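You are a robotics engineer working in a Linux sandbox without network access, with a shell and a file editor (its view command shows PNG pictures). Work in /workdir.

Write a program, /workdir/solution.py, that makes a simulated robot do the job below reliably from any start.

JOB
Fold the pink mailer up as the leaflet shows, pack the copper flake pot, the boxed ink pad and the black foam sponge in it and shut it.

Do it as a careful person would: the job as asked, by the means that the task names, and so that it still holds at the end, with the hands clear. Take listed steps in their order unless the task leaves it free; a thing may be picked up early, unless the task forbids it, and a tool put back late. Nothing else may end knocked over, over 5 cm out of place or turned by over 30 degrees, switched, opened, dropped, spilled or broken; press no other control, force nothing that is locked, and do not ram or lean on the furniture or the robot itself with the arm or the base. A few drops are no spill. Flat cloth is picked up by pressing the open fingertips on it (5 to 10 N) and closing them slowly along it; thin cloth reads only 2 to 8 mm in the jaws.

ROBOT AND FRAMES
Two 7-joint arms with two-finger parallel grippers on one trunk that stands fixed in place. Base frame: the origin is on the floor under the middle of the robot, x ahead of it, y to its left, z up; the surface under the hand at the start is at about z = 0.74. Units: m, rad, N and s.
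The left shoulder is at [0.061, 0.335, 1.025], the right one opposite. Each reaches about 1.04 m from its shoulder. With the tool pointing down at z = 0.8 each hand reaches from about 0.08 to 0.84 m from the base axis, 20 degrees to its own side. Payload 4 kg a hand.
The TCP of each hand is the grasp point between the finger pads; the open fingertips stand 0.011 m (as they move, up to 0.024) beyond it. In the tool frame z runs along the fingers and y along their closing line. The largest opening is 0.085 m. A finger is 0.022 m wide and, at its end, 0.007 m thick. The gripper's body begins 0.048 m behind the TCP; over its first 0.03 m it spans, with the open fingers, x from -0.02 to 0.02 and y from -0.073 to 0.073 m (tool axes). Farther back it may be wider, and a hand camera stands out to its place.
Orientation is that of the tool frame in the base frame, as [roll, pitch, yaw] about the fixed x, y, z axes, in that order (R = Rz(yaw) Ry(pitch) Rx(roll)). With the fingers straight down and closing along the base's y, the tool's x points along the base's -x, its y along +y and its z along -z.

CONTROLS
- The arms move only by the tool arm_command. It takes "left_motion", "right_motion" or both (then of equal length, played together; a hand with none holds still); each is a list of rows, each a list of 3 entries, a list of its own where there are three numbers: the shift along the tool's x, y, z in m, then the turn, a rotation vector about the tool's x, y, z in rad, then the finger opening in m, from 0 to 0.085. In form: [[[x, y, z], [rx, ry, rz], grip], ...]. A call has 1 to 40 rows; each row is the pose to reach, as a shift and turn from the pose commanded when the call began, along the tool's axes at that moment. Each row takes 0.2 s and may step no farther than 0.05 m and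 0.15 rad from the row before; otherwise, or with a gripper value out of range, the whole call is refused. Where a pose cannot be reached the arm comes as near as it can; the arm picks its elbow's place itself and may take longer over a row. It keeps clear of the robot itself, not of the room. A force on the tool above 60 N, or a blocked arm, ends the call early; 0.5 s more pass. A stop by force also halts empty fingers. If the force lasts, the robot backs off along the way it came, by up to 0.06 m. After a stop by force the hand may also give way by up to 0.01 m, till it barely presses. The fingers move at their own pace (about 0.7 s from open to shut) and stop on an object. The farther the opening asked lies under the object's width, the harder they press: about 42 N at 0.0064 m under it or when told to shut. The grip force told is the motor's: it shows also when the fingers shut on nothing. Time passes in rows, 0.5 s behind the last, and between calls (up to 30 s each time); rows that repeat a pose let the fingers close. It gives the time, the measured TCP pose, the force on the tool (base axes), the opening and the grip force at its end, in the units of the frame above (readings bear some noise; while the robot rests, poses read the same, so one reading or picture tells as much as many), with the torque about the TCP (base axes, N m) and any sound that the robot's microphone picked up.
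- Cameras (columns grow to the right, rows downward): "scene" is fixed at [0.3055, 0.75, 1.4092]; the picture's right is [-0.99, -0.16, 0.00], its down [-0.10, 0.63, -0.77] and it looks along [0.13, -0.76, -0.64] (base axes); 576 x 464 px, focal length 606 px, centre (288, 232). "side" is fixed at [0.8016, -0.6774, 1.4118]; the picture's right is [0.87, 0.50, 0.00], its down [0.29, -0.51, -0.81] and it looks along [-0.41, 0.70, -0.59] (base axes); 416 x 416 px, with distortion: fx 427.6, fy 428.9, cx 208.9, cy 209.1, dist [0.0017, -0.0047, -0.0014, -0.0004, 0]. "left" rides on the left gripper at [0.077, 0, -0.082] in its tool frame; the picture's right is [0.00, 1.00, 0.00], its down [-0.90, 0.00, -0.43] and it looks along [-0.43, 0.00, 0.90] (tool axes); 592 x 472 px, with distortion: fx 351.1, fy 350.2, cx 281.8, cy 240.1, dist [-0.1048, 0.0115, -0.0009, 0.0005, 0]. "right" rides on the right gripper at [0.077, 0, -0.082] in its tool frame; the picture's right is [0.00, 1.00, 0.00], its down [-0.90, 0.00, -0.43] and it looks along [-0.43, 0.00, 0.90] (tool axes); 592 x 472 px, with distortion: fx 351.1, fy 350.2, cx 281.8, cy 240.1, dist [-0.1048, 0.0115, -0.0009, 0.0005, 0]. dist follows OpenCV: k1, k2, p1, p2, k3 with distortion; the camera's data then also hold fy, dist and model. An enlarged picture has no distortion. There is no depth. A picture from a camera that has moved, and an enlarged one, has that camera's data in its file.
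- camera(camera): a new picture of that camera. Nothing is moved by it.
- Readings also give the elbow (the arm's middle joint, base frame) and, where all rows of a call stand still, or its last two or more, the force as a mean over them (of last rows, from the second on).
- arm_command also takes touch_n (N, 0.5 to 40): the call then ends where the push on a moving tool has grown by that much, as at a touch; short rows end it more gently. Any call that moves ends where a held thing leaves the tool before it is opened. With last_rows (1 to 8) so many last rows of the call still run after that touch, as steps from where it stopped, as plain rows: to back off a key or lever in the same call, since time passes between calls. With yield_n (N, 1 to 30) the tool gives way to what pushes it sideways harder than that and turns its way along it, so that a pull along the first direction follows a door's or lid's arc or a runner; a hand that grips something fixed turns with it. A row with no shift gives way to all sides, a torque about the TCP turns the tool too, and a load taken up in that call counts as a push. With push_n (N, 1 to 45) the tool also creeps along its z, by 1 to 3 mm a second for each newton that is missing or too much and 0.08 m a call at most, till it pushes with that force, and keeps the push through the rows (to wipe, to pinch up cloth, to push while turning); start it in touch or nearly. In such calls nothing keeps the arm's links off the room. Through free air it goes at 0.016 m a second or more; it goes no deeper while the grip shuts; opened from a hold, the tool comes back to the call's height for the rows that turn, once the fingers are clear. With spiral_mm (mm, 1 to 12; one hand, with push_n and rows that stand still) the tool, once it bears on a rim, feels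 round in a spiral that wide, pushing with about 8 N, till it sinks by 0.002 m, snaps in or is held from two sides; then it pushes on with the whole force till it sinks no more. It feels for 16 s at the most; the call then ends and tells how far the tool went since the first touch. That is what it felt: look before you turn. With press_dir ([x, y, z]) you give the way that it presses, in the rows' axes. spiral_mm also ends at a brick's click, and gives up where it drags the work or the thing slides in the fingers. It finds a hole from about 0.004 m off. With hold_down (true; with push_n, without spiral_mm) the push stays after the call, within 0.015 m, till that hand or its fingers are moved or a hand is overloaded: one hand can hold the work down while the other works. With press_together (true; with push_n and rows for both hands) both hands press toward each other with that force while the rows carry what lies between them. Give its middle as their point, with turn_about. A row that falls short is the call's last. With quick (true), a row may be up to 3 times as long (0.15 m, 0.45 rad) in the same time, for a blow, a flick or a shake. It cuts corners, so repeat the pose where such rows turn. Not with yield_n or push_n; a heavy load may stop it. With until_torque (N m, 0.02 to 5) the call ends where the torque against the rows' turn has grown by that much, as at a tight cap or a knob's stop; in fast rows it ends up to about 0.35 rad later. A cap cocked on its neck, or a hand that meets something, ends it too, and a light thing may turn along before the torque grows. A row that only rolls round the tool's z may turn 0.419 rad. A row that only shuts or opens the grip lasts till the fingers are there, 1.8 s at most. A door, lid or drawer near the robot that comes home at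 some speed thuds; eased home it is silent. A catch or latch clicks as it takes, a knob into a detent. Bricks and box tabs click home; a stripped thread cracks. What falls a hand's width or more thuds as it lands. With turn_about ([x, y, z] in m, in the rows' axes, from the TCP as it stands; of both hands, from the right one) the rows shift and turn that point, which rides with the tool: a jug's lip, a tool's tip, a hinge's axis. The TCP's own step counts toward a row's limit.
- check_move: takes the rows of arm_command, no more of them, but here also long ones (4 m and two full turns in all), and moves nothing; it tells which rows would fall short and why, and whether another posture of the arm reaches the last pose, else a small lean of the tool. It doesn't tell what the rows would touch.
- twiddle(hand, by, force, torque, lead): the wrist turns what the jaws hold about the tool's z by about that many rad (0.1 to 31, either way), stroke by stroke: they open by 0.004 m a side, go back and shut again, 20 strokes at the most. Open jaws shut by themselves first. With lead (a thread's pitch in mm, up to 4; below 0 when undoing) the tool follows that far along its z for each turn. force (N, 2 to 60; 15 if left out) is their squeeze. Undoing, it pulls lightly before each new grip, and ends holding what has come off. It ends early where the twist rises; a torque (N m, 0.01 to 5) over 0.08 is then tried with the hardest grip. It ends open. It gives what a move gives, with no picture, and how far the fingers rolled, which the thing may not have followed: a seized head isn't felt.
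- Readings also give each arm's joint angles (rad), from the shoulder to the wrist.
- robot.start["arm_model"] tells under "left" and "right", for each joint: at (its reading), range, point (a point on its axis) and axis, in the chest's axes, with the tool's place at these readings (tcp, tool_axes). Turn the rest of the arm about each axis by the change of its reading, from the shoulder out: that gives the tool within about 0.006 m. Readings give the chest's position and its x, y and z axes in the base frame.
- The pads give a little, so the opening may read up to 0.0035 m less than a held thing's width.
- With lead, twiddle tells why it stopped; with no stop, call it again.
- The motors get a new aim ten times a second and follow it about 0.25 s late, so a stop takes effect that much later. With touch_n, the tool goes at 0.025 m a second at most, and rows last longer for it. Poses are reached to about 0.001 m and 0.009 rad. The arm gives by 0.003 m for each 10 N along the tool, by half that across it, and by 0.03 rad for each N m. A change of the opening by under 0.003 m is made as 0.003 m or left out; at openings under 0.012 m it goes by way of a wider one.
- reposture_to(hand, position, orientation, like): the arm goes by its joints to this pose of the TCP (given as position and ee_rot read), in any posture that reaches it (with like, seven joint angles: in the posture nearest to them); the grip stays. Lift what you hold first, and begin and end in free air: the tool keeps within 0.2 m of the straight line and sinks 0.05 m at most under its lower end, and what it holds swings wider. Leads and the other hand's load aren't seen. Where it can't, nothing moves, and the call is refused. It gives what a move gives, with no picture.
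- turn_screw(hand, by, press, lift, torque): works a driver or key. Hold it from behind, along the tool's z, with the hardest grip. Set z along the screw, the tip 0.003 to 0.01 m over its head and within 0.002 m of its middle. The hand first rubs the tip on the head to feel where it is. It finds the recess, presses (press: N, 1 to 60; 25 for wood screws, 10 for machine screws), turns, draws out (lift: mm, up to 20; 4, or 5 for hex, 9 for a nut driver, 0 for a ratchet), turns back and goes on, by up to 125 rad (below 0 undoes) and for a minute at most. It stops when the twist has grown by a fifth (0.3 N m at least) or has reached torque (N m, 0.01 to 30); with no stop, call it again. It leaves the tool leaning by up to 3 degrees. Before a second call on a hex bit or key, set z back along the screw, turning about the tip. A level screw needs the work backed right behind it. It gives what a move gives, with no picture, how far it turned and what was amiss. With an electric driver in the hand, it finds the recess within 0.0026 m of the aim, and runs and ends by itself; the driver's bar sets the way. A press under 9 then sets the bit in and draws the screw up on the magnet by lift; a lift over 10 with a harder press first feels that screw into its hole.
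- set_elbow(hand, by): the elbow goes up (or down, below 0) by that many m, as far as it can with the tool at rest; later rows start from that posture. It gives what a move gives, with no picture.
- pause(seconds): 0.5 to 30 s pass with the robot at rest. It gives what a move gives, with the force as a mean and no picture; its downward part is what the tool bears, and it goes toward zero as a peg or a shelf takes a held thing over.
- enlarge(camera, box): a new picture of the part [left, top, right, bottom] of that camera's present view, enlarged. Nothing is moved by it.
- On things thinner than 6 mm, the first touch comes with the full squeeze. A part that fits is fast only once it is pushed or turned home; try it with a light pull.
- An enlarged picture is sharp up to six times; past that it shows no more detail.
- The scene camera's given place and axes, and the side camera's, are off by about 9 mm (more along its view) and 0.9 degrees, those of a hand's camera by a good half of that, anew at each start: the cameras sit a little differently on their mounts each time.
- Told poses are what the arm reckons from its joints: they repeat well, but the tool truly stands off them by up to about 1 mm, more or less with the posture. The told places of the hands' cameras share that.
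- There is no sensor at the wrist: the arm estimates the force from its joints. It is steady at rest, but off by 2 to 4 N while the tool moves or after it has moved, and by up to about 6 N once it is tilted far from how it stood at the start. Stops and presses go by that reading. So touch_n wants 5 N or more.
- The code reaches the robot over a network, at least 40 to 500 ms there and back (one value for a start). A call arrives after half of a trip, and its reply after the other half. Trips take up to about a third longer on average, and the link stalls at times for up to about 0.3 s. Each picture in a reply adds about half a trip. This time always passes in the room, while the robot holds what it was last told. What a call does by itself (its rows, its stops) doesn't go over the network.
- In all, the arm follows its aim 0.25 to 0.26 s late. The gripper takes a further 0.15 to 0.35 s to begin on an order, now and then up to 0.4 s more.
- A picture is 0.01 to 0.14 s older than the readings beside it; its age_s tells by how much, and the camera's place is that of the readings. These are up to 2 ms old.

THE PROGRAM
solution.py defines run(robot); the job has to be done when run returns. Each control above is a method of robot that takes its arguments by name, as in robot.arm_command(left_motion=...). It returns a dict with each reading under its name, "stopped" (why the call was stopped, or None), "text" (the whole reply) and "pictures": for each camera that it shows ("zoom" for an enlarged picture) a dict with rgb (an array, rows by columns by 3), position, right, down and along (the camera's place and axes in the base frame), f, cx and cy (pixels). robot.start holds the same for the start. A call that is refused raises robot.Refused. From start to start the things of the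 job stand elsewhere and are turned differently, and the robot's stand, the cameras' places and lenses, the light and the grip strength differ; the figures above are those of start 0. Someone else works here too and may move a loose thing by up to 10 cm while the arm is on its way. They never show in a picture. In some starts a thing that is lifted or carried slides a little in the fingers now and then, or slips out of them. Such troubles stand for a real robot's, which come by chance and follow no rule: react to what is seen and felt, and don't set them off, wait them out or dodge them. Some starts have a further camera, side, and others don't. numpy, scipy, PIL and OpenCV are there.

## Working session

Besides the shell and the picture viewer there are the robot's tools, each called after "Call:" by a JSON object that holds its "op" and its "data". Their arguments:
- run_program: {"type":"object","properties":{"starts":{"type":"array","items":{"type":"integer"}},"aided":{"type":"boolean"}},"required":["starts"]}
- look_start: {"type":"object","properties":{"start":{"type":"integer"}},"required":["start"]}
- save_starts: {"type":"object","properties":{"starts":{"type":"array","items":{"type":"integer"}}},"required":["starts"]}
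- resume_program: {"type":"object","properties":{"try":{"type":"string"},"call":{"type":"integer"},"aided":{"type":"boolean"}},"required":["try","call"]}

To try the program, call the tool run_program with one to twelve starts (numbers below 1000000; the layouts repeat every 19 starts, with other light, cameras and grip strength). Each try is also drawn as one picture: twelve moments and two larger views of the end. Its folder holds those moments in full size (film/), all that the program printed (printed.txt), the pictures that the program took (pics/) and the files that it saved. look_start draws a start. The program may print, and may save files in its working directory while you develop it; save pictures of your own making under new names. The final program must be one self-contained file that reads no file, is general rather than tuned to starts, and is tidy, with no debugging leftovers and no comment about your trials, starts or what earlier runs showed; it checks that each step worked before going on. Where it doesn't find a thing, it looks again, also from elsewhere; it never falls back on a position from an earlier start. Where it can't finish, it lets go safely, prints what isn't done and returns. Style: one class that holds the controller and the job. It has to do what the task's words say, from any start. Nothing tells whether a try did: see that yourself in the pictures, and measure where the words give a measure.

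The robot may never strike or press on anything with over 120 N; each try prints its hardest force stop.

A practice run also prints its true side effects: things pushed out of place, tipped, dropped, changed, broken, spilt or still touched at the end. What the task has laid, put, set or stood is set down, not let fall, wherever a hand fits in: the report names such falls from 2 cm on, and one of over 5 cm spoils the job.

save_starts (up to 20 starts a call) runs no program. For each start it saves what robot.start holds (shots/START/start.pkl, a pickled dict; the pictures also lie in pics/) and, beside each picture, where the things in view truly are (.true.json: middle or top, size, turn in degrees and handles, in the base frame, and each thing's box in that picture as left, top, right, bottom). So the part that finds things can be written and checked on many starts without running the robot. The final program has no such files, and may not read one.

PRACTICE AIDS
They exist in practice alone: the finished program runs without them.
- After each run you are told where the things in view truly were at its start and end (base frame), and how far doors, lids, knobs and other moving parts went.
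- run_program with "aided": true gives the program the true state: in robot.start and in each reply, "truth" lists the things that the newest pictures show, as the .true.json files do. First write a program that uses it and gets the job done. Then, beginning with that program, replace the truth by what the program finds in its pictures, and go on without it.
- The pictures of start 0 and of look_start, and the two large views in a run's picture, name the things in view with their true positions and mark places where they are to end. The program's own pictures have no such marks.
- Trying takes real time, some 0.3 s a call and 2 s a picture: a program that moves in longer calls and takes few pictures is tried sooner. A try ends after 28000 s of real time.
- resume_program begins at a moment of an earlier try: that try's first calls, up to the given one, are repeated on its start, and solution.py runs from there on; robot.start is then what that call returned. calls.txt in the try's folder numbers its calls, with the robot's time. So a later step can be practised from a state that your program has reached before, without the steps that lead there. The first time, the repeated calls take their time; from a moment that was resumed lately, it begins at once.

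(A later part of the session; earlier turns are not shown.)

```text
truly, parts that move: pink mailer left outer wall turns from 90 (shut) to 0 (open) degrees: -0 at the start, -0 to 90.4 on the way, 89.6 at the end; pink mailer back wall turns from 90 (shut) to 0 (open) degrees: -0 at the start, -0.1 to 136.5 on the way, 91.1 at the end; pink mailer left back ear turns from 90 (shut) to 0 (open) degrees: 0 at the start, -1.3 to 172 on the way, 89.5 at the end; pink mailer left wall top turns from 90 (shut) to 0 (open) degrees: 0 at the start, 0 to 98.2 on the way, 92.1 at the end; pink mailer left front ear turns from 90 (shut) to 0 (open) degrees: -0 at the start, -41.1 to 172 on the way, 89.5 at the end; pink mailer front wall turns from 90 (shut) to 0 (open) degrees: 0 at the start, 0 to 152.1 on the way, 89.2 at the end; pink mailer left inner wall turns from 90 (shut) to 0 (open) degrees: 0 at the start, 0 to 107.3 on the way, 87.2 at the end; pink mailer left lid wing turns from 90 (shut) to 0 (open) degrees: 0 at the start, -0.2 to 172 on the way, 94.5 at the end
The mailer is folded, packed and shut.

start 220: the program ran to its end; ended at 866 s after 429 calls; force stops 0; side effects: none; picture: runs/076_start220/film.png
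truly, at the start (base frame, m): pink mailer middle [0.533, 0.044, 0.741], turned -103.0 degrees; copper flake pot middle [0.458, 0.336, 0.756], turned -133.0 degrees; pink mailer inside top [0.537, 0.043, 0.743], turned -103.0 degrees; boxed ink pad middle [0.465, -0.272, 0.751], turned -67.0 degrees; black foam sponge middle [0.561, -0.247, 0.749]; pink mailer left front ear middle [0.474, 0.175, 0.741], turned to -0.0 degrees (shut 90.0, open 0.0); pink mailer left wall top middle [0.569, 0.199, 0.741], turned to 0.0 degrees (shut 90.0, open 0.0); pink mailer left outer wall middle [0.561, 0.165, 0.741], turned to -0.0 degrees (shut 90.0, open 0.0); pink mailer left inner wall middle [0.577, 0.233, 0.741], turned to 0.0 degrees (shut 90.0, open 0.0); pink mailer right inner wall middle [0.489, -0.146, 0.741], turned to 0.0 degrees (shut 90.0, open 0.0); pink mailer right wall top middle [0.497, -0.112, 0.741], turned to 0.0 degrees (shut 90.0, open 0.0); pink mailer front wall middle [0.448, 0.063, 0.741], turned to 0.0 degrees (shut 90.0, open 0.0); pink mailer left back ear middle [0.643, 0.136, 0.741], turned to 0.0 degrees (shut 90.0, open 0.0); pink mailer right outer wall middle [0.505, -0.078, 0.741], turned to -0.0 degrees (shut 90.0, open 0.0); pink mailer right back ear middle [0.592, -0.088, 0.741], turned to 0.0 degrees (shut 90.0, open 0.0); pink mailer right front ear middle [0.423, -0.049, 0.741], turned to -0.0 degrees (shut 90.0, open 0.0)
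truly, at the end (base frame, m): pink mailer middle [0.502, 0.004, 0.741], turned -89.0 degrees; copper flake pot middle [0.527, 0.028, 0.759], turned -176.0 degrees; pink mailer inside top [0.506, 0.005, 0.743], turned -89.0 degrees; boxed ink pad middle [0.472, 0.014, 0.754], turned 1.0 degrees; black foam sponge middle [0.526, -0.027, 0.752]; pink mailer left wall top middle [0.5, 0.095, 0.804], turned to 93.6 degrees (shut 90.0, open 0.0); pink mailer right wall top middle [0.504, -0.086, 0.804], turned to 92.9 degrees (shut 90.0, open 0.0); pink mailer left front ear middle [0.468, 0.094, 0.772], turned to 89.5 degrees (shut 90.0, open 0.0); pink mailer left outer wall middle [0.5, 0.098, 0.773], turned to 89.6 degrees (shut 90.0, open 0.0); pink mailer left inner wall middle [0.5, 0.091, 0.773], turned to 85.8 degrees (shut 90.0, open 0.0); pink mailer right front ear middle [0.473, -0.086, 0.772], turned to 89.5 degrees (shut 90.0, open 0.0); pink mailer left lid wing middle [0.502, 0.084, 0.78], turned to 95.1 degrees (shut 90.0, open 0.0); pink mailer right outer wall middle [0.504, -0.089, 0.773], turned to 89.6 degrees (shut 90.0, open 0.0); pink mailer left back ear middle [0.531, 0.095, 0.771], turned to 89.5 degrees (shut 90.0, open 0.0); pink mailer right inner wall middle [0.504, -0.082, 0.773], turned to 86.4 degrees (shut 90.0, open 0.0); pink mailer right lid wing middle [0.506, -0.075, 0.779], turned to 94.9 degrees (shut 90.0, open 0.0)
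truly, parts that move: pink mailer left front ear turns from 90 (shut) to 0 (open) degrees: -0 at the start, -34 to 172 on the way, 89.5 at the end; pink mailer left wall top turns from 90 (shut) to 0 (open) degrees: 0 at the start, 0 to 98.1 on the way, 93.6 at the end; pink mailer left outer wall turns from 90 (shut) to 0 (open) degrees: -0 at the start, -0 to 90.4 on the way, 89.6 at the end; pink mailer left inner wall turns from 90 (shut) to 0 (open) degrees: 0 at the start, 0 to 108.1 on the way, 85.8 at the end; pink mailer right inner wall turns from 90 (shut) to 0 (open) degrees: 0 at the start, 0 to 123.6 on the way, 86.4 at the end; pink mailer right wall top turns from 90 (shut) to 0 (open) degrees: 0 at the start, 0 to 94.2 on the way, 92.9 at the end; pink mailer front wall turns from 90 (shut) to 0 (open) degrees: 0 at the start, 0 to 150.1 on the way, 89.4 at the end; pink mailer left back ear turns from 90 (shut) to 0 (open) degrees: 0 at the start, -1.3 to 172 on the way, 89.5 at the end
The mailer is folded, packed and shut.
```

```bash
cd /workdir && python3 dev/ends.py 076 && ls -la tmp/ends_076.png && diff solution.py dev/final_076.py && echo same; cat dev/ends.py
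```

```text
-rw-r--r-- 1 agent agent 2701009 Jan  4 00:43 tmp/ends_076.png
same
import sys,glob,json,cv2,numpy as np
run=sys.argv[1]; T=[]
for d in sorted(glob.glob('/workdir/runs/%s_start*'%run)):
    P=sorted(glob.glob(d+'/pics/*_left.png')+glob.glob(d+'/pics/*_right.png'),key=lambda p:int(p.split('/')[-1].split('_')[0]))
    J={p:json.load(open(p[:-4]+'.json')) for p in P}
    top=[p for p in P if 'left' in p.split('/')[-1] and J[p]['along'][2]<-0.9 and abs(J[p]['position'][1])<0.08]
    row=[]
    for p in (top[-1],P[-2],P[-1]):
        j=J[p]; im=cv2.imread(p); q=np.array([0.497,0.004,0.785])-j['position']; z=q@j['along']; x=j['cx']+j['f']*(q@j['right'])/z; y=j['cy']+j['f']*(q@j['down'])/z
        w=j['f']*0.115/z if p==top[-1] else j['f']*0.105/z
        c=cv2.getRectSubPix(im,(int(1.6*w),int(2*w)),(float(x),float(y))); c=cv2.resize(c,(220,275),interpolation=cv2.INTER_CUBIC); row.append(c)
    r=np.hstack(row); cv2.putText(r,d.split('start')[1],(3,16),0,0.6,(0,255,255),2); T.append(r)
while len(T)%3: T.append(T[0]*0)
cv2.imwrite('/workdir/tmp/ends_%s.png'%run,np.vstack([np.hstack(T[k:k+3]) for k in range(0,len(T),3)]))
```

View /workdir/tmp/ends_076.png

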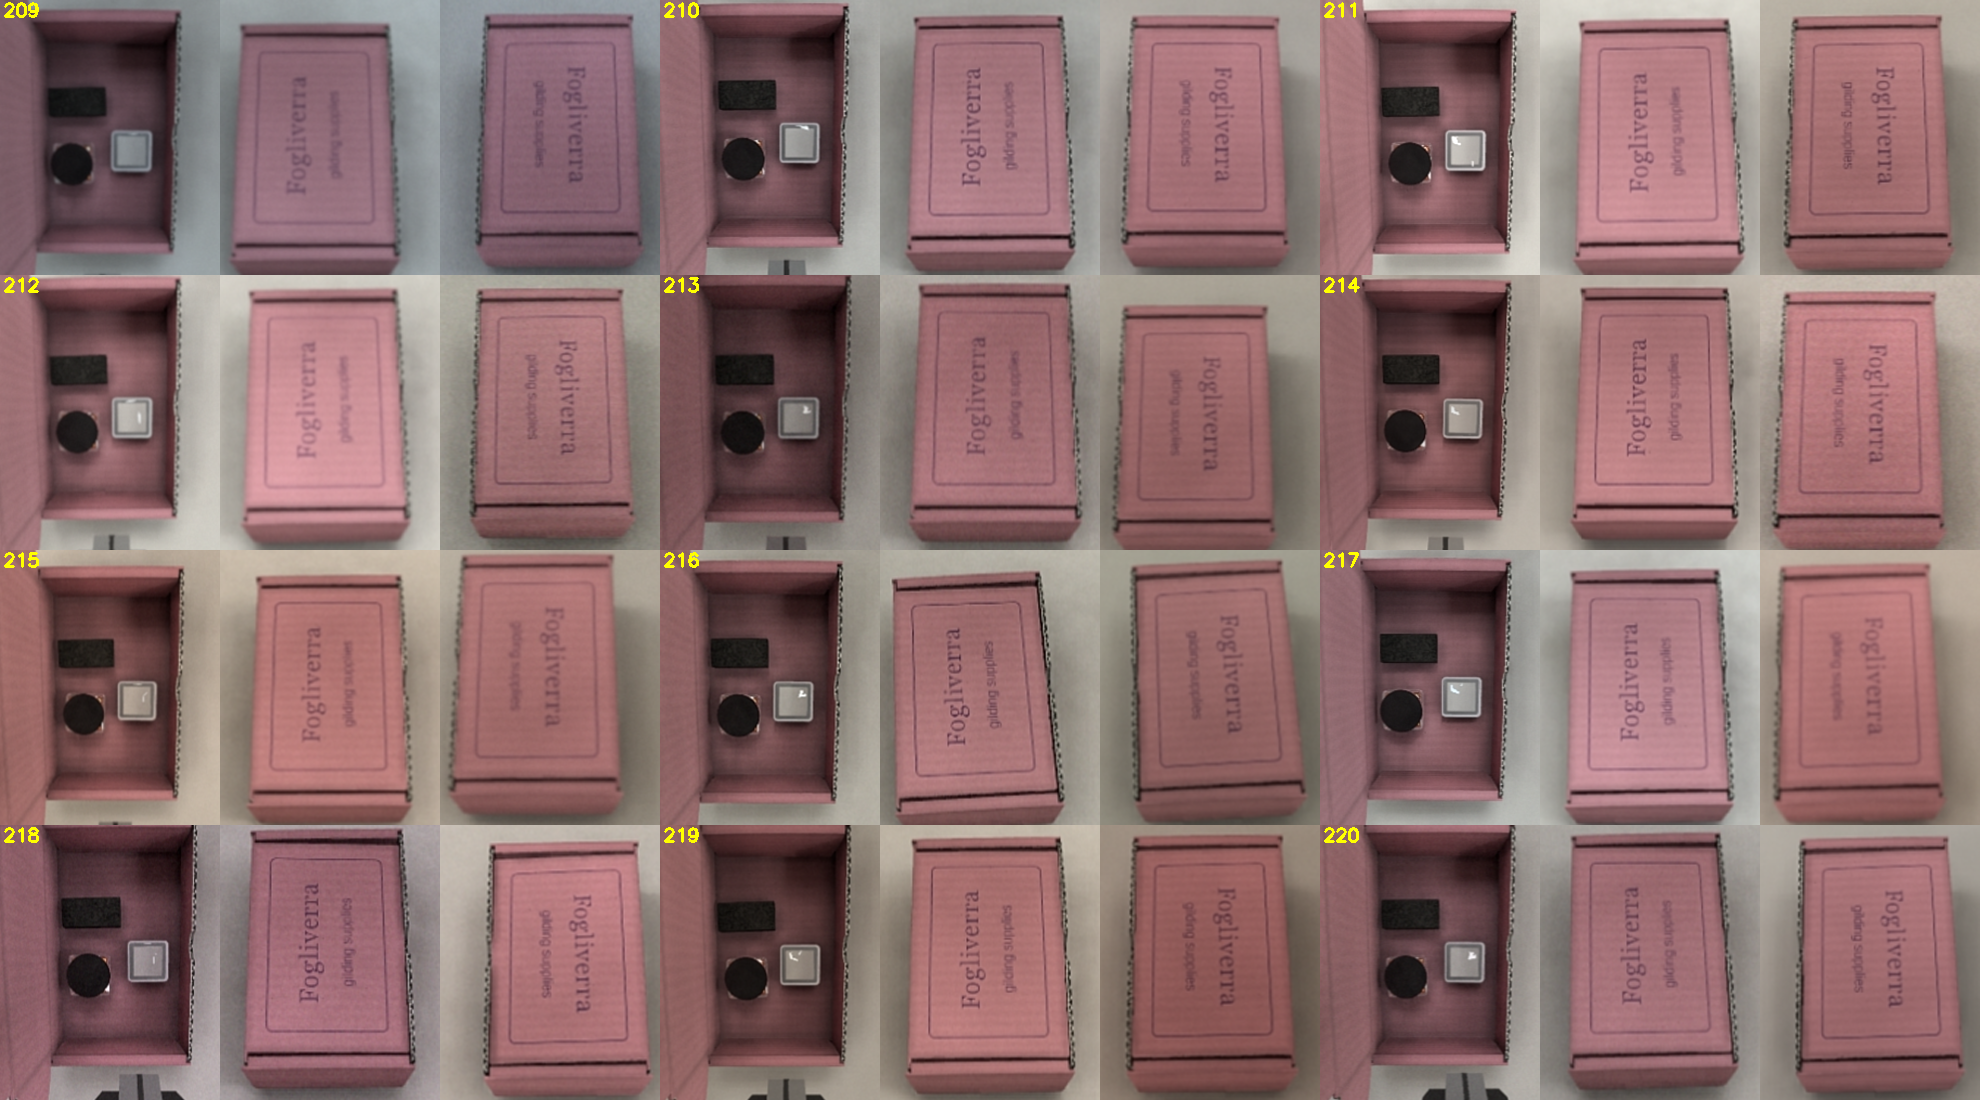

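Call:
{"op": "run_program", "data": {"starts": [221,222,223,224,225,226,227,5130,61234,300017,654321,999001]}}

```text
start 221: the program ran to its end; ended at 1004 s after 434 calls; force stops 0; side effects: none; picture: runs/077_start221/film.png
truly, at the start (base frame, m): pink mailer middle [0.442, -0.047, 0.741], turned -58.0 degrees; copper flake pot middle [0.426, 0.244, 0.756], turned 143.0 degrees; pink mailer inside top [0.445, -0.045, 0.743], turned -58.0 degrees; boxed ink pad middle [0.389, -0.325, 0.751], turned -62.0 degrees; black foam sponge middle [0.474, -0.374, 0.749]; pink mailer right front ear middle [0.428, -0.19, 0.741], turned to -0.0 degrees (shut 90.0, open 0.0); pink mailer right inner wall middle [0.543, -0.212, 0.741], turned to 0.0 degrees (shut 90.0, open 0.0); pink mailer left back ear middle [0.455, 0.097, 0.741], turned to 0.0 degrees (shut 90.0, open 0.0); pink mailer right wall top middle [0.525, -0.183, 0.741], turned to 0.0 degrees (shut 90.0, open 0.0); pink mailer right outer wall middle [0.507, -0.153, 0.741], turned to -0.0 degrees (shut 90.0, open 0.0); pink mailer left outer wall middle [0.376, 0.06, 0.741], turned to -0.0 degrees (shut 90.0, open 0.0); pink mailer left wall top middle [0.358, 0.089, 0.741], turned to 0.0 degrees (shut 90.0, open 0.0); pink mailer left lid wing middle [0.536, 0.134, 0.741], turned to 0.0 degrees (shut 90.0, open 0.0); pink mailer left inner wall middle [0.34, 0.119, 0.741], turned to 0.0 degrees (shut 90.0, open 0.0); pink mailer back wall middle [0.517, -0.001, 0.741], turned to -0.0 degrees (shut 90.0, open 0.0); pink mailer lid middle [0.59, 0.045, 0.741], turned to -0.0 degrees (shut 90.0, open 0.0)
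truly, at the end (base frame, m): pink mailer middle [0.495, 0.003, 0.741], turned -90.0 degrees; copper flake pot middle [0.518, 0.027, 0.759], turned 2.0 degrees; pink mailer inside top [0.499, 0.003, 0.743], turned -90.0 degrees; boxed ink pad middle [0.472, 0.014, 0.754], turned 0.0 degrees; black foam sponge middle [0.518, -0.029, 0.752]; pink mailer left wall top middle [0.494, 0.094, 0.804], turned to 91.0 degrees (shut 90.0, open 0.0); pink mailer right wall top middle [0.495, -0.087, 0.804], turned to 91.9 degrees (shut 90.0, open 0.0); pink mailer left front ear middle [0.462, 0.093, 0.772], turned to 89.5 degrees (shut 90.0, open 0.0); pink mailer left outer wall middle [0.494, 0.097, 0.773], turned to 89.6 degrees (shut 90.0, open 0.0); pink mailer right front ear middle [0.463, -0.087, 0.772], turned to 89.5 degrees (shut 90.0, open 0.0); pink mailer right outer wall middle [0.495, -0.09, 0.773], turned to 89.6 degrees (shut 90.0, open 0.0); pink mailer left inner wall middle [0.494, 0.09, 0.773], turned to 88.4 degrees (shut 90.0, open 0.0); pink mailer left lid wing middle [0.495, 0.083, 0.78], turned to 95.8 degrees (shut 90.0, open 0.0); pink mailer right inner wall middle [0.495, -0.083, 0.773], turned to 87.4 degrees (shut 90.0, open 0.0); pink mailer right lid wing middle [0.495, -0.076, 0.78], turned to 95.7 degrees (shut 90.0, open 0.0); pink mailer left back ear middle [0.525, 0.094, 0.771], turned to 89.5 degrees (shut 90.0, open 0.0)
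truly, parts that move: pink mailer right front ear turns from 90 (shut) to 0 (open) degrees: -0 at the start, -36.3 to 172 on the way, 89.5 at the end; pink mailer right inner wall turns from 90 (shut) to 0 (open) degrees: 0 at the start, 0 to 114.9 on the way, 87.4 at the end; pink mailer left back ear turns from 90 (shut) to 0 (open) degrees: 0 at the start, -1.3 to 172 on the way, 89.5 at the end; pink mailer right wall top turns from 90 (shut) to 0 (open) degrees: 0 at the start, 0 to 93.1 on the way, 91.9 at the end; pink mailer right outer wall turns from 90 (shut) to 0 (open) degrees: -0 at the start, -0 to 93.2 on the way, 89.6 at the end; pink mailer left outer wall turns from 90 (shut) to 0 (open) degrees: -0 at the start, -0 to 90.4 on the way, 89.6 at the end; pink mailer left wall top turns from 90 (shut) to 0 (open) degrees: 0 at the start, 0 to 98.7 on the way, 91 at the end; pink mailer left lid wing turns from 90 (shut) to 0 (open) degrees: 0 at the start, -0.2 to 172 on the way, 95.8 at the end
While trying to pack the boxed ink pad: stopped in row 6 (right hand): the held thing left the tool; the commanded pose is now the measured one
The mailer is folded, packed and shut.

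start 222: the program ran to its end; ended at 840 s after 405 calls; force stops 0; side effects: none; picture: runs/077_start222/film.png
truly, at the start (base frame, m): pink mailer middle [0.547, -0.021, 0.741], turned -63.0 degrees; copper flake pot middle [0.484, 0.289, 0.756], turned 144.0 degrees; pink mailer inside top [0.55, -0.02, 0.743], turned -63.0 degrees; boxed ink pad middle [0.433, -0.337, 0.751], turned -65.0 degrees; black foam sponge middle [0.526, -0.303, 0.749]; pink mailer left inner wall middle [0.459, 0.152, 0.741], turned to 0.0 degrees (shut 90.0, open 0.0); pink mailer right front ear middle [0.521, -0.163, 0.741], turned to -0.0 degrees (shut 90.0, open 0.0); pink mailer left wall top middle [0.475, 0.122, 0.741], turned to 0.0 degrees (shut 90.0, open 0.0); pink mailer left outer wall middle [0.49, 0.09, 0.741], turned to -0.0 degrees (shut 90.0, open 0.0); pink mailer left front ear middle [0.418, 0.043, 0.741], turned to -0.0 degrees (shut 90.0, open 0.0); pink mailer left back ear middle [0.572, 0.12, 0.741], turned to 0.0 degrees (shut 90.0, open 0.0); pink mailer right inner wall middle [0.634, -0.195, 0.741], turned to 0.0 degrees (shut 90.0, open 0.0); pink mailer right wall top middle [0.618, -0.164, 0.741], turned to 0.0 degrees (shut 90.0, open 0.0); pink mailer right outer wall middle [0.603, -0.133, 0.741], turned to -0.0 degrees (shut 90.0, open 0.0); pink mailer front wall middle [0.468, -0.061, 0.741], turned to 0.0 degrees (shut 90.0, open 0.0); pink mailer left lid wing middle [0.656, 0.151, 0.741], turned to 0.0 degrees (shut 90.0, open 0.0)
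truly, at the end (base frame, m): pink mailer middle [0.505, 0.005, 0.741], turned -88.0 degrees; copper flake pot middle [0.527, 0.029, 0.759], turned 95.0 degrees; pink mailer inside top [0.509, 0.005, 0.743], turned -88.0 degrees; boxed ink pad middle [0.476, 0.015, 0.754], turned 1.0 degrees; black foam sponge middle [0.528, -0.027, 0.752]; pink mailer left wall top middle [0.502, 0.095, 0.804], turned to 93.4 degrees (shut 90.0, open 0.0); pink mailer right wall top middle [0.507, -0.086, 0.804], turned to 92.8 degrees (shut 90.0, open 0.0); pink mailer left front ear middle [0.47, 0.094, 0.772], turned to 89.5 degrees (shut 90.0, open 0.0); pink mailer left outer wall middle [0.502, 0.098, 0.773], turned to 89.6 degrees (shut 90.0, open 0.0); pink mailer left inner wall middle [0.502, 0.091, 0.773], turned to 85.9 degrees (shut 90.0, open 0.0); pink mailer left lid wing middle [0.504, 0.084, 0.779], turned to 95.4 degrees (shut 90.0, open 0.0); pink mailer right outer wall middle [0.507, -0.089, 0.773], turned to 89.6 degrees (shut 90.0, open 0.0); pink mailer left back ear middle [0.533, 0.095, 0.771], turned to 89.5 degrees (shut 90.0, open 0.0); pink mailer right inner wall middle [0.507, -0.082, 0.773], turned to 86.6 degrees (shut 90.0, open 0.0); pink mailer right lid wing middle [0.508, -0.075, 0.779], turned to 95.3 degrees (shut 90.0, open 0.0); pink mailer right back ear middle [0.538, -0.085, 0.771], turned to 89.5 degrees (shut 90.0, open 0.0)
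truly, parts that move: pink mailer left inner wall turns from 90 (shut) to 0 (open) degrees: 0 at the start, 0 to 108.6 on the way, 85.9 at the end; pink mailer right front ear turns from 90 (shut) to 0 (open) degrees: -0 at the start, -35.9 to 172 on the way, 89.5 at the end; pink mailer left wall top turns from 90 (shut) to 0 (open) degrees: 0 at the start, 0 to 98.6 on the way, 93.4 at the end; pink mailer left outer wall turns from 90 (shut) to 0 (open) degrees: -0 at the start, -0 to 90.4 on the way, 89.6 at the end; pink mailer left front ear turns from 90 (shut) to 0 (open) degrees: -0 at the start, -35.9 to 172 on the way, 89.5 at the end; pink mailer left back ear turns from 90 (shut) to 0 (open) degrees: 0 at the start, -1.3 to 172 on the way, 89.5 at the end; pink mailer right inner wall turns from 90 (shut) to 0 (open) degrees: 0 at the start, 0 to 121.9 on the way, 86.6 at the end; pink mailer right wall top turns from 90 (shut) to 0 (open) degrees: 0 at the start, 0 to 94.1 on the way, 92.8 at the end
The mailer is folded, packed and shut.

start 223: the program ran to its end; ended at 978 s after 404 calls; force stops 0; side effects: none; picture: runs/077_start223/film.png
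truly, at the start (base frame, m): pink mailer middle [0.566, 0.035, 0.741], turned -29.0 degrees; copper flake pot middle [0.468, 0.332, 0.756], turned -164.0 degrees; pink mailer inside top [0.568, 0.039, 0.743], turned -29.0 degrees; boxed ink pad middle [0.493, -0.274, 0.751], turned -66.0 degrees; black foam sponge middle [0.595, -0.34, 0.749]; pink mailer left back ear middle [0.508, 0.167, 0.741], turned to 0.0 degrees (shut 90.0, open 0.0); pink mailer left outer wall middle [0.457, 0.097, 0.741], turned to -0.0 degrees (shut 90.0, open 0.0); pink mailer left lid wing middle [0.56, 0.239, 0.741], turned to 0.0 degrees (shut 90.0, open 0.0); pink mailer back wall middle [0.609, 0.112, 0.741], turned to -0.0 degrees (shut 90.0, open 0.0); pink mailer left wall top middle [0.427, 0.114, 0.741], turned to 0.0 degrees (shut 90.0, open 0.0); pink mailer left inner wall middle [0.397, 0.131, 0.741], turned to 0.0 degrees (shut 90.0, open 0.0); pink mailer lid middle [0.652, 0.187, 0.741], turned to -0.0 degrees (shut 90.0, open 0.0); pink mailer left front ear middle [0.423, 0.016, 0.741], turned to -0.0 degrees (shut 90.0, open 0.0); pink mailer tuck flap middle [0.692, 0.259, 0.741], turned to -0.0 degrees (shut 90.0, open 0.0); pink mailer front wall middle [0.523, -0.041, 0.741], turned to 0.0 degrees (shut 90.0, open 0.0); pink mailer right back ear middle [0.709, 0.054, 0.741], turned to 0.0 degrees (shut 90.0, open 0.0)
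truly, at the end (base frame, m): pink mailer middle [0.503, 0.003, 0.741], turned -87.0 degrees; copper flake pot middle [0.527, 0.026, 0.759], turned -176.0 degrees; pink mailer inside top [0.507, 0.003, 0.743], turned -87.0 degrees; boxed ink pad middle [0.473, 0.013, 0.754], turned 1.0 degrees; black foam sponge middle [0.527, -0.029, 0.752]; pink mailer left wall top middle [0.499, 0.093, 0.805], turned to 87.7 degrees (shut 90.0, open 0.0); pink mailer right wall top middle [0.508, -0.087, 0.804], turned to 93.0 degrees (shut 90.0, open 0.0); pink mailer left front ear middle [0.467, 0.091, 0.772], turned to 89.5 degrees (shut 90.0, open 0.0); pink mailer left outer wall middle [0.499, 0.096, 0.773], turned to 89.6 degrees (shut 90.0, open 0.0); pink mailer right front ear middle [0.476, -0.089, 0.772], turned to 89.5 degrees (shut 90.0, open 0.0); pink mailer left inner wall middle [0.499, 0.089, 0.774], turned to 91.6 degrees (shut 90.0, open 0.0); pink mailer right outer wall middle [0.508, -0.091, 0.773], turned to 89.6 degrees (shut 90.0, open 0.0); pink mailer left lid wing middle [0.5, 0.082, 0.78], turned to 97.0 degrees (shut 90.0, open 0.0); pink mailer left back ear middle [0.53, 0.094, 0.771], turned to 89.5 degrees (shut 90.0, open 0.0); pink mailer right inner wall middle [0.508, -0.084, 0.773], turned to 86.3 degrees (shut 90.0, open 0.0); pink mailer right back ear middle [0.539, -0.086, 0.771], turned to 89.5 degrees (shut 90.0, open 0.0)
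truly, parts that move: pink mailer left back ear turns from 90 (shut) to 0 (open) degrees: 0 at the start, -1.4 to 172 on the way, 89.5 at the end; pink mailer left outer wall turns from 90 (shut) to 0 (open) degrees: -0 at the start, -0.2 to 90.4 on the way, 89.6 at the end; pink mailer left lid wing turns from 90 (shut) to 0 (open) degrees: 0 at the start, -0.3 to 172 on the way, 97 at the end; pink mailer back wall turns from 90 (shut) to 0 (open) degrees: -0 at the start, -0.4 to 136.2 on the way, 91.1 at the end; pink mailer left wall top turns from 90 (shut) to 0 (open) degrees: 0 at the start, 0 to 99.2 on the way, 87.7 at the end; pink mailer left inner wall turns from 90 (shut) to 0 (open) degrees: 0 at the start, 0 to 107.4 on the way, 91.6 at the end; pink mailer lid turns from 90 (shut) to 0 (open) degrees: -0 at the start, -3.8 to 90.9 on the way, 90.9 at the end; pink mailer left front ear turns from 90 (shut) to 0 (open) degrees: -0 at the start, -35.2 to 171.3 on the way, 89.5 at the end
The mailer is folded, packed and shut.

start 224: the program ran to its end; ended at 905 s after 439 calls; force stops 0; side effects: none; picture: runs/077_start224/film.png
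truly, at the start (base frame, m): pink mailer middle [0.426, 0.098, 0.741], turned -123.0 degrees; copper flake pot middle [0.367, 0.373, 0.756], turned -133.0 degrees; pink mailer inside top [0.429, 0.096, 0.743], turned -123.0 degrees; boxed ink pad middle [0.336, -0.259, 0.751], turned -161.0 degrees; black foam sponge middle [0.513, -0.256, 0.749]; pink mailer right lid wing middle [0.516, -0.085, 0.741], turned to 0.0 degrees (shut 90.0, open 0.0); pink mailer right back ear middle [0.436, -0.046, 0.741], turned to 0.0 degrees (shut 90.0, open 0.0); pink mailer tuck flap middle [0.642, -0.041, 0.741], turned to -0.0 degrees (shut 90.0, open 0.0); pink mailer lid middle [0.573, 0.003, 0.741], turned to -0.0 degrees (shut 90.0, open 0.0); pink mailer right inner wall middle [0.321, -0.065, 0.741], turned to 0.0 degrees (shut 90.0, open 0.0); pink mailer left wall top middle [0.513, 0.232, 0.741], turned to 0.0 degrees (shut 90.0, open 0.0); pink mailer right wall top middle [0.339, -0.036, 0.741], turned to 0.0 degrees (shut 90.0, open 0.0); pink mailer left inner wall middle [0.531, 0.261, 0.741], turned to 0.0 degrees (shut 90.0, open 0.0); pink mailer left outer wall middle [0.494, 0.203, 0.741], turned to -0.0 degrees (shut 90.0, open 0.0); pink mailer left front ear middle [0.415, 0.242, 0.741], turned to -0.0 degrees (shut 90.0, open 0.0); pink mailer right outer wall middle [0.358, -0.007, 0.741], turned to -0.0 degrees (shut 90.0, open 0.0)
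truly, at the end (base frame, m): pink mailer middle [0.498, 0.004, 0.741], turned -89.0 degrees; copper flake pot middle [0.522, 0.028, 0.759], turned 88.0 degrees; pink mailer inside top [0.502, 0.004, 0.743], turned -89.0 degrees; boxed ink pad middle [0.471, 0.015, 0.754], turned -89.0 degrees; black foam sponge middle [0.522, -0.027, 0.752]; pink mailer left wall top middle [0.497, 0.094, 0.804], turned to 92.9 degrees (shut 90.0, open 0.0); pink mailer right wall top middle [0.5, -0.086, 0.804], turned to 91.6 degrees (shut 90.0, open 0.0); pink mailer left front ear middle [0.465, 0.094, 0.772], turned to 89.5 degrees (shut 90.0, open 0.0); pink mailer left outer wall middle [0.497, 0.098, 0.773], turned to 89.6 degrees (shut 90.0, open 0.0); pink mailer right front ear middle [0.468, -0.086, 0.772], turned to 89.5 degrees (shut 90.0, open 0.0); pink mailer left inner wall middle [0.497, 0.091, 0.773], turned to 86.5 degrees (shut 90.0, open 0.0); pink mailer left lid wing middle [0.498, 0.084, 0.78], turned to 95.1 degrees (shut 90.0, open 0.0); pink mailer right outer wall middle [0.5, -0.089, 0.773], turned to 89.6 degrees (shut 90.0, open 0.0); pink mailer left back ear middle [0.528, 0.095, 0.771], turned to 89.5 degrees (shut 90.0, open 0.0); pink mailer right inner wall middle [0.5, -0.082, 0.773], turned to 87.7 degrees (shut 90.0, open 0.0); pink mailer right lid wing middle [0.5, -0.076, 0.78], turned to 95.6 degrees (shut 90.0, open 0.0)
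truly, parts that move: pink mailer right lid wing turns from 90 (shut) to 0 (open) degrees: 0 at the start, -0.8 to 172 on the way, 95.6 at the end; pink mailer right back ear turns from 90 (shut) to 0 (open) degrees: 0 at the start, -0.8 to 172 on the way, 89.5 at the end; pink mailer tuck flap turns from 90 (shut) to 0 (open) degrees: -0 at the start, -0 to 103.7 on the way, 89.5 at the end; pink mailer lid turns from 90 (shut) to 0 (open) degrees: -0 at the start, -3.9 to 90.1 on the way, 90.1 at the end; pink mailer right inner wall turns from 90 (shut) to 0 (open) degrees: 0 at the start, 0 to 120.9 on the way, 87.7 at the end; pink mailer left wall top turns from 90 (shut) to 0 (open) degrees: 0 at the start, 0 to 98.9 on the way, 92.9 at the end; pink mailer right wall top turns from 90 (shut) to 0 (open) degrees: 0 at the start, 0 to 93 on the way, 91.6 at the end; pink mailer left inner wall turns from 90 (shut) to 0 (open) degrees: 0 at the start, 0 to 107.5 on the way, 86.5 at the end
While trying to clear room round the blank: the fingers missed the copper flake pot
The mailer is folded, packed and shut.

start 225: the program ran to its end; ended at 919 s after 420 calls; force stops 0; side effects: none; picture: runs/077_start225/film.png
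truly, at the start (base frame, m): pink mailer middle [0.541, 0.041, 0.741], turned -110.0 degrees; copper flake pot middle [0.52, 0.337, 0.756], turned 46.0 degrees; pink mailer inside top [0.545, 0.04, 0.743], turned -110.0 degrees; boxed ink pad middle [0.439, -0.24, 0.751], turned -169.0 degrees; black foam sponge middle [0.608, -0.259, 0.749]; pink mailer left front ear middle [0.499, 0.179, 0.741], turned to -0.0 degrees (shut 90.0, open 0.0); pink mailer left wall top middle [0.596, 0.192, 0.741], turned to 0.0 degrees (shut 90.0, open 0.0); pink mailer left outer wall middle [0.584, 0.159, 0.741], turned to -0.0 degrees (shut 90.0, open 0.0); pink mailer left inner wall middle [0.608, 0.224, 0.741], turned to 0.0 degrees (shut 90.0, open 0.0); pink mailer front wall middle [0.459, 0.071, 0.741], turned to 0.0 degrees (shut 90.0, open 0.0); pink mailer right inner wall middle [0.475, -0.141, 0.741], turned to 0.0 degrees (shut 90.0, open 0.0); pink mailer right wall top middle [0.487, -0.109, 0.741], turned to 0.0 degrees (shut 90.0, open 0.0); pink mailer left back ear middle [0.662, 0.12, 0.741], turned to 0.0 degrees (shut 90.0, open 0.0); pink mailer right outer wall middle [0.499, -0.076, 0.741], turned to -0.0 degrees (shut 90.0, open 0.0); pink mailer right back ear middle [0.584, -0.096, 0.741], turned to 0.0 degrees (shut 90.0, open 0.0); pink mailer back wall middle [0.624, 0.011, 0.741], turned to -0.0 degrees (shut 90.0, open 0.0)
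truly, at the end (base frame, m): pink mailer middle [0.496, 0.003, 0.741], turned -90.0 degrees; copper flake pot middle [0.519, 0.026, 0.759], turned 2.0 degrees; pink mailer inside top [0.5, 0.003, 0.743], turned -90.0 degrees; boxed ink pad middle [0.468, 0.013, 0.754], turned -89.0 degrees; black foam sponge middle [0.518, -0.029, 0.752]; pink mailer left wall top middle [0.495, 0.093, 0.804], turned to 93.4 degrees (shut 90.0, open 0.0); pink mailer right wall top middle [0.496, -0.088, 0.804], turned to 93.7 degrees (shut 90.0, open 0.0); pink mailer left front ear middle [0.463, 0.092, 0.772], turned to 89.5 degrees (shut 90.0, open 0.0); pink mailer left outer wall middle [0.495, 0.096, 0.773], turned to 89.6 degrees (shut 90.0, open 0.0); pink mailer right front ear middle [0.465, -0.088, 0.772], turned to 89.5 degrees (shut 90.0, open 0.0); pink mailer right outer wall middle [0.496, -0.091, 0.773], turned to 89.6 degrees (shut 90.0, open 0.0); pink mailer left inner wall middle [0.495, 0.089, 0.773], turned to 85.9 degrees (shut 90.0, open 0.0); pink mailer left lid wing middle [0.495, 0.082, 0.781], turned to 95.8 degrees (shut 90.0, open 0.0); pink mailer right inner wall middle [0.496, -0.084, 0.773], turned to 85.7 degrees (shut 90.0, open 0.0); pink mailer right lid wing middle [0.496, -0.077, 0.781], turned to 95.7 degrees (shut 90.0, open 0.0); pink mailer left back ear middle [0.526, 0.093, 0.771], turned to 89.5 degrees (shut 90.0, open 0.0)
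truly, parts that move: pink mailer left front ear turns from 90 (shut) to 0 (open) degrees: -0 at the start, -33.9 to 172 on the way, 89.5 at the end; pink mailer left wall top turns from 90 (shut) to 0 (open) degrees: 0 at the start, 0 to 98.6 on the way, 93.4 at the end; pink mailer left outer wall turns from 90 (shut) to 0 (open) degrees: -0 at the start, -0.1 to 90.4 on the way, 89.6 at the end; pink mailer left inner wall turns from 90 (shut) to 0 (open) degrees: 0 at the start, 0 to 108.1 on the way, 85.9 at the end; pink mailer front wall turns from 90 (shut) to 0 (open) degrees: 0 at the start, 0 to 150.1 on the way, 89.2 at the end; pink mailer right inner wall turns from 90 (shut) to 0 (open) degrees: 0 at the start, 0 to 121.8 on the way, 85.7 at the end; pink mailer right wall top turns from 90 (shut) to 0 (open) degrees: 0 at the start, 0 to 94.9 on the way, 93.7 at the end; pink mailer left back ear turns from 90 (shut) to 0 (open) degrees: 0 at the start, -1.4 to 172 on the way, 89.5 at the end
While trying to roll the right side wall: stopped in row 4 (right hand): the held thing left the tool; the commanded pose is now the measured one
The mailer is folded, packed and shut.

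start 226: the program ran to its end; ended at 963 s after 440 calls; force stops 0; side effects: none; picture: runs/077_start226/film.png
truly, at the start (base frame, m): pink mailer middle [0.572, -0.017, 0.741], turned -31.0 degrees; copper flake pot middle [0.463, 0.262, 0.756], turned -11.0 degrees; pink mailer inside top [0.575, -0.014, 0.743], turned -31.0 degrees; boxed ink pad middle [0.509, -0.276, 0.751], turned 86.0 degrees; black foam sponge middle [0.573, -0.272, 0.749]; pink mailer right front ear middle [0.627, -0.15, 0.741], turned to -0.0 degrees (shut 90.0, open 0.0); pink mailer left inner wall middle [0.406, 0.082, 0.741], turned to 0.0 degrees (shut 90.0, open 0.0); pink mailer left wall top middle [0.435, 0.065, 0.741], turned to 0.0 degrees (shut 90.0, open 0.0); pink mailer left back ear middle [0.518, 0.116, 0.741], turned to 0.0 degrees (shut 90.0, open 0.0); pink mailer left outer wall middle [0.465, 0.047, 0.741], turned to -0.0 degrees (shut 90.0, open 0.0); pink mailer left lid wing middle [0.572, 0.187, 0.741], turned to 0.0 degrees (shut 90.0, open 0.0); pink mailer front wall middle [0.528, -0.092, 0.741], turned to 0.0 degrees (shut 90.0, open 0.0); pink mailer left front ear middle [0.429, -0.033, 0.741], turned to -0.0 degrees (shut 90.0, open 0.0); pink mailer back wall middle [0.618, 0.059, 0.741], turned to -0.0 degrees (shut 90.0, open 0.0); pink mailer right outer wall middle [0.68, -0.081, 0.741], turned to -0.0 degrees (shut 90.0, open 0.0); pink mailer right wall top middle [0.71, -0.099, 0.741], turned to 0.0 degrees (shut 90.0, open 0.0)
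truly, at the end (base frame, m): pink mailer middle [0.503, 0.004, 0.741], turned -88.0 degrees; copper flake pot middle [0.525, 0.028, 0.759], turned -88.0 degrees; pink mailer left wall top middle [0.5, 0.094, 0.804], turned to 92.5 degrees (shut 90.0, open 0.0); pink mailer right wall top middle [0.507, -0.086, 0.805], turned to 90.1 degrees (shut 90.0, open 0.0); pink mailer left front ear middle [0.469, 0.093, 0.772], turned to 89.5 degrees (shut 90.0, open 0.0); pink mailer left outer wall middle [0.5, 0.098, 0.773], turned to 89.6 degrees (shut 90.0, open 0.0); pink mailer right front ear middle [0.475, -0.087, 0.772], turned to 89.5 degrees (shut 90.0, open 0.0); pink mailer left inner wall middle [0.501, 0.09, 0.773], turned to 86.8 degrees (shut 90.0, open 0.0); pink mailer left lid wing middle [0.501, 0.084, 0.78], turned to 95.8 degrees (shut 90.0, open 0.0); pink mailer right outer wall middle [0.507, -0.089, 0.773], turned to 89.6 degrees (shut 90.0, open 0.0); pink mailer left back ear middle [0.531, 0.095, 0.771], turned to 89.5 degrees (shut 90.0, open 0.0); pink mailer right inner wall middle [0.506, -0.082, 0.774], turned to 89.2 degrees (shut 90.0, open 0.0); pink mailer right lid wing middle [0.507, -0.075, 0.78], turned to 95.8 degrees (shut 90.0, open 0.0); pink mailer right back ear middle [0.537, -0.085, 0.771], turned to 89.5 degrees (shut 90.0, open 0.0); pink mailer lid middle [0.504, 0.004, 0.803], turned to 90.4 degrees (shut 90.0, open 0.0); pink mailer tuck flap middle [0.45, 0.002, 0.774], turned to 89.2 degrees (shut 90.0, open 0.0)
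truly, parts that move: pink mailer right front ear turns from 90 (shut) to 0 (open) degrees: -0 at the start, -36.7 to 172 on the way, 89.5 at the end; pink mailer left inner wall turns from 90 (shut) to 0 (open) degrees: 0 at the start, 0 to 108.2 on the way, 86.8 at the end; pink mailer left wall top turns from 90 (shut) to 0 (open) degrees: 0 at the start, 0 to 98.6 on the way, 92.5 at the end; pink mailer left back ear turns from 90 (shut) to 0 (open) degrees: 0 at the start, -1.3 to 172 on the way, 89.5 at the end; pink mailer left outer wall turns from 90 (shut) to 0 (open) degrees: -0 at the start, -0.2 to 90.4 on the way, 89.6 at the end; pink mailer left lid wing turns from 90 (shut) to 0 (open) degrees: 0 at the start, -0.4 to 172 on the way, 95.8 at the end; pink mailer front wall turns from 90 (shut) to 0 (open) degrees: 0 at the start, 0 to 150.8 on the way, 89.3 at the end; pink mailer left front ear turns from 90 (shut) to 0 (open) degrees: -0 at the start, -36.7 to 172 on the way, 89.5 at the end
While trying to pack the boxed ink pad: stopped in row 22 (right hand): the held thing left the tool; the commanded pose is now the measured one
The mailer is folded, packed and shut.

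start 227: the program ran to its end; ended at 144 s after 73 calls; force stops 0; side effects: none; picture: runs/077_start227/film.png
truly, at the start (base frame, m): pink mailer middle [0.542, 0.072, 0.741], turned -30.0 degrees; copper flake pot middle [0.409, 0.39, 0.756], turned -69.0 degrees; pink mailer inside top [0.544, 0.075, 0.743], turned -30.0 degrees; boxed ink pad middle [0.438, -0.222, 0.751], turned -151.0 degrees; black foam sponge middle [0.565, -0.289, 0.749]; pink mailer left lid wing middle [0.538, 0.276, 0.741], turned to 0.0 degrees (shut 90.0, open 0.0); pink mailer left back ear middle [0.486, 0.204, 0.741], turned to 0.0 degrees (shut 90.0, open 0.0); pink mailer lid middle [0.629, 0.223, 0.741], turned to -0.0 degrees (shut 90.0, open 0.0); pink mailer tuck flap middle [0.671, 0.294, 0.741], turned to -0.0 degrees (shut 90.0, open 0.0); pink mailer back wall middle [0.586, 0.148, 0.741], turned to -0.0 degrees (shut 90.0, open 0.0); pink mailer right front ear middle [0.598, -0.061, 0.741], turned to -0.0 degrees (shut 90.0, open 0.0); pink mailer left outer wall middle [0.433, 0.134, 0.741], turned to -0.0 degrees (shut 90.0, open 0.0); pink mailer left wall top middle [0.403, 0.152, 0.741], turned to 0.0 degrees (shut 90.0, open 0.0); pink mailer left inner wall middle [0.374, 0.169, 0.741], turned to 0.0 degrees (shut 90.0, open 0.0); pink mailer front wall middle [0.498, -0.004, 0.741], turned to 0.0 degrees (shut 90.0, open 0.0); pink mailer right lid wing middle [0.72, 0.17, 0.741], turned to 0.0 degrees (shut 90.0, open 0.0)
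truly, at the end (base frame, m): pink mailer middle [0.542, 0.072, 0.741], turned -30.0 degrees; copper flake pot middle [0.409, 0.39, 0.756], turned -69.0 degrees; pink mailer inside top [0.544, 0.075, 0.743], turned -30.0 degrees; boxed ink pad middle [0.438, -0.222, 0.751], turned -151.0 degrees; black foam sponge middle [0.565, -0.289, 0.749]; pink mailer left lid wing middle [0.538, 0.276, 0.741], turned to 0.0 degrees (shut 90.0, open 0.0); pink mailer left back ear middle [0.486, 0.204, 0.741], turned to 0.0 degrees (shut 90.0, open 0.0); pink mailer left inner wall middle [0.374, 0.169, 0.741], turned to 0.0 degrees (shut 90.0, open 0.0); pink mailer left wall top middle [0.403, 0.152, 0.741], turned to 0.0 degrees (shut 90.0, open 0.0); pink mailer left outer wall middle [0.433, 0.134, 0.741], turned to -0.0 degrees (shut 90.0, open 0.0); pink mailer lid middle [0.629, 0.223, 0.741], turned to -0.0 degrees (shut 90.0, open 0.0); pink mailer tuck flap middle [0.671, 0.294, 0.741], turned to -0.0 degrees (shut 90.0, open 0.0); pink mailer back wall middle [0.586, 0.148, 0.741], turned to -0.0 degrees (shut 90.0, open 0.0); pink mailer left front ear middle [0.399, 0.054, 0.741], turned to -0.0 degrees (shut 90.0, open 0.0); pink mailer right front ear middle [0.598, -0.061, 0.741], turned to -0.0 degrees (shut 90.0, open 0.0)
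truly, parts that move: pink mailer left lid wing turns from 90 (shut) to 0 (open) degrees: 0 at the start, 0 to 0 on the way, 0 at the end; pink mailer left back ear turns from 90 (shut) to 0 (open) degrees: 0 at the start, 0 to 0 on the way, 0 at the end; pink mailer lid turns from 90 (shut) to 0 (open) degrees: -0 at the start, -0 to -0 on the way, -0 at the end; pink mailer tuck flap turns from 90 (shut) to 0 (open) degrees: -0 at the start, -0 to -0 on the way, -0 at the end; pink mailer back wall turns from 90 (shut) to 0 (open) degrees: -0 at the start, -0 to -0 on the way, -0 at the end; pink mailer right front ear turns from 90 (shut) to 0 (open) degrees: -0 at the start, -0 to -0 on the way, -0 at the end; pink mailer left outer wall turns from 90 (shut) to 0 (open) degrees: -0 at the start, -0 to -0 on the way, -0 at the end; pink mailer left wall top turns from 90 (shut) to 0 (open) degrees: 0 at the start, 0 to 0 on the way, 0 at the end
While looking for the flat blank: its outline does not fit
While looking for the flat blank: its outline does not fit
While looking for the flat blank: its outline does not fit
Stopped: the flat blank was not found. Not done: clear room round the blank; raise the front wall; turn the blank square; crease the front wall; raise the back wall; fold the left front ear; fold the right front ear; fold the left back ear; fold the right back ear; roll the right side wall; roll the left side wall; pack the copper flake pot; pack the black foam sponge; pack the boxed ink pad; fold the tuck flap and the right wing; fold the left wing; shut the lid

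start 5130: the program ran to its end; ended at 909 s after 410 calls; force stops 0; side effects: none; picture: runs/077_start5130/film.png
truly, at the start (base frame, m): pink mailer middle [0.384, -0.021, 0.741], turned -110.0 degrees; copper flake pot middle [0.349, 0.314, 0.756], turned 162.0 degrees; pink mailer inside top [0.388, -0.022, 0.743], turned -110.0 degrees; boxed ink pad middle [0.294, -0.332, 0.751], turned 137.0 degrees; black foam sponge middle [0.456, -0.274, 0.749]; pink mailer left back ear middle [0.505, 0.058, 0.741], turned to 0.0 degrees (shut 90.0, open 0.0); pink mailer left wall top middle [0.439, 0.13, 0.741], turned to 0.0 degrees (shut 90.0, open 0.0); pink mailer left inner wall middle [0.451, 0.162, 0.741], turned to 0.0 degrees (shut 90.0, open 0.0); pink mailer left lid wing middle [0.584, 0.018, 0.741], turned to 0.0 degrees (shut 90.0, open 0.0); pink mailer left outer wall middle [0.427, 0.097, 0.741], turned to -0.0 degrees (shut 90.0, open 0.0); pink mailer back wall middle [0.467, -0.051, 0.741], turned to -0.0 degrees (shut 90.0, open 0.0); pink mailer right lid wing middle [0.512, -0.179, 0.741], turned to 0.0 degrees (shut 90.0, open 0.0); pink mailer right back ear middle [0.426, -0.158, 0.741], turned to 0.0 degrees (shut 90.0, open 0.0); pink mailer lid middle [0.548, -0.08, 0.741], turned to -0.0 degrees (shut 90.0, open 0.0); pink mailer left front ear middle [0.342, 0.117, 0.741], turned to -0.0 degrees (shut 90.0, open 0.0); pink mailer right inner wall middle [0.317, -0.203, 0.741], turned to 0.0 degrees (shut 90.0, open 0.0)
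truly, at the end (base frame, m): pink mailer middle [0.502, 0.007, 0.741], turned -89.0 degrees; copper flake pot middle [0.525, 0.03, 0.759], turned 2.0 degrees; pink mailer inside top [0.506, 0.007, 0.743], turned -89.0 degrees; boxed ink pad middle [0.472, 0.017, 0.754], turned -180.0 degrees; black foam sponge middle [0.527, -0.024, 0.752]; pink mailer left wall top middle [0.501, 0.097, 0.804], turned to 91.2 degrees (shut 90.0, open 0.0); pink mailer right wall top middle [0.503, -0.084, 0.804], turned to 92.0 degrees (shut 90.0, open 0.0); pink mailer left front ear middle [0.47, 0.096, 0.772], turned to 89.5 degrees (shut 90.0, open 0.0); pink mailer left outer wall middle [0.501, 0.1, 0.773], turned to 89.6 degrees (shut 90.0, open 0.0); pink mailer left inner wall middle [0.501, 0.093, 0.773], turned to 88.1 degrees (shut 90.0, open 0.0); pink mailer left lid wing middle [0.502, 0.086, 0.78], turned to 95.5 degrees (shut 90.0, open 0.0); pink mailer right front ear middle [0.471, -0.084, 0.772], turned to 89.5 degrees (shut 90.0, open 0.0); pink mailer right outer wall middle [0.503, -0.087, 0.773], turned to 89.6 degrees (shut 90.0, open 0.0); pink mailer left back ear middle [0.532, 0.097, 0.771], turned to 89.5 degrees (shut 90.0, open 0.0); pink mailer right inner wall middle [0.503, -0.08, 0.773], turned to 87.3 degrees (shut 90.0, open 0.0); pink mailer right lid wing middle [0.504, -0.073, 0.78], turned to 96.0 degrees (shut 90.0, open 0.0)
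truly, parts that move: pink mailer left back ear turns from 90 (shut) to 0 (open) degrees: 0 at the start, -1.4 to 172 on the way, 89.5 at the end; pink mailer left wall top turns from 90 (shut) to 0 (open) degrees: 0 at the start, 0 to 98.3 on the way, 91.2 at the end; pink mailer left inner wall turns from 90 (shut) to 0 (open) degrees: 0 at the start, 0 to 107.6 on the way, 88.1 at the end; pink mailer left lid wing turns from 90 (shut) to 0 (open) degrees: 0 at the start, -0.4 to 172 on the way, 95.5 at the end; pink mailer left outer wall turns from 90 (shut) to 0 (open) degrees: -0 at the start, -0.1 to 90.4 on the way, 89.6 at the end; pink mailer back wall turns from 90 (shut) to 0 (open) degrees: -0 at the start, -0 to 135.9 on the way, 91.2 at the end; pink mailer right lid wing turns from 90 (shut) to 0 (open) degrees: 0 at the start, -1.1 to 172 on the way, 96 at the end; pink mailer right back ear turns from 90 (shut) to 0 (open) degrees: 0 at the start, -0.6 to 172 on the way, 89.5 at the end
While trying to raise the front wall: out of reach, approached as far as the arm can: row 1 (row 1: joint 6, 7 at its end (1 is at the shoulder); short by 0.025 m and 0.035 rad)
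The mailer is folded, packed and shut.

start 61234: the program ran to its end; ended at 899 s after 409 calls; force stops 0; side effects: none; picture: runs/077_start61234/film.png
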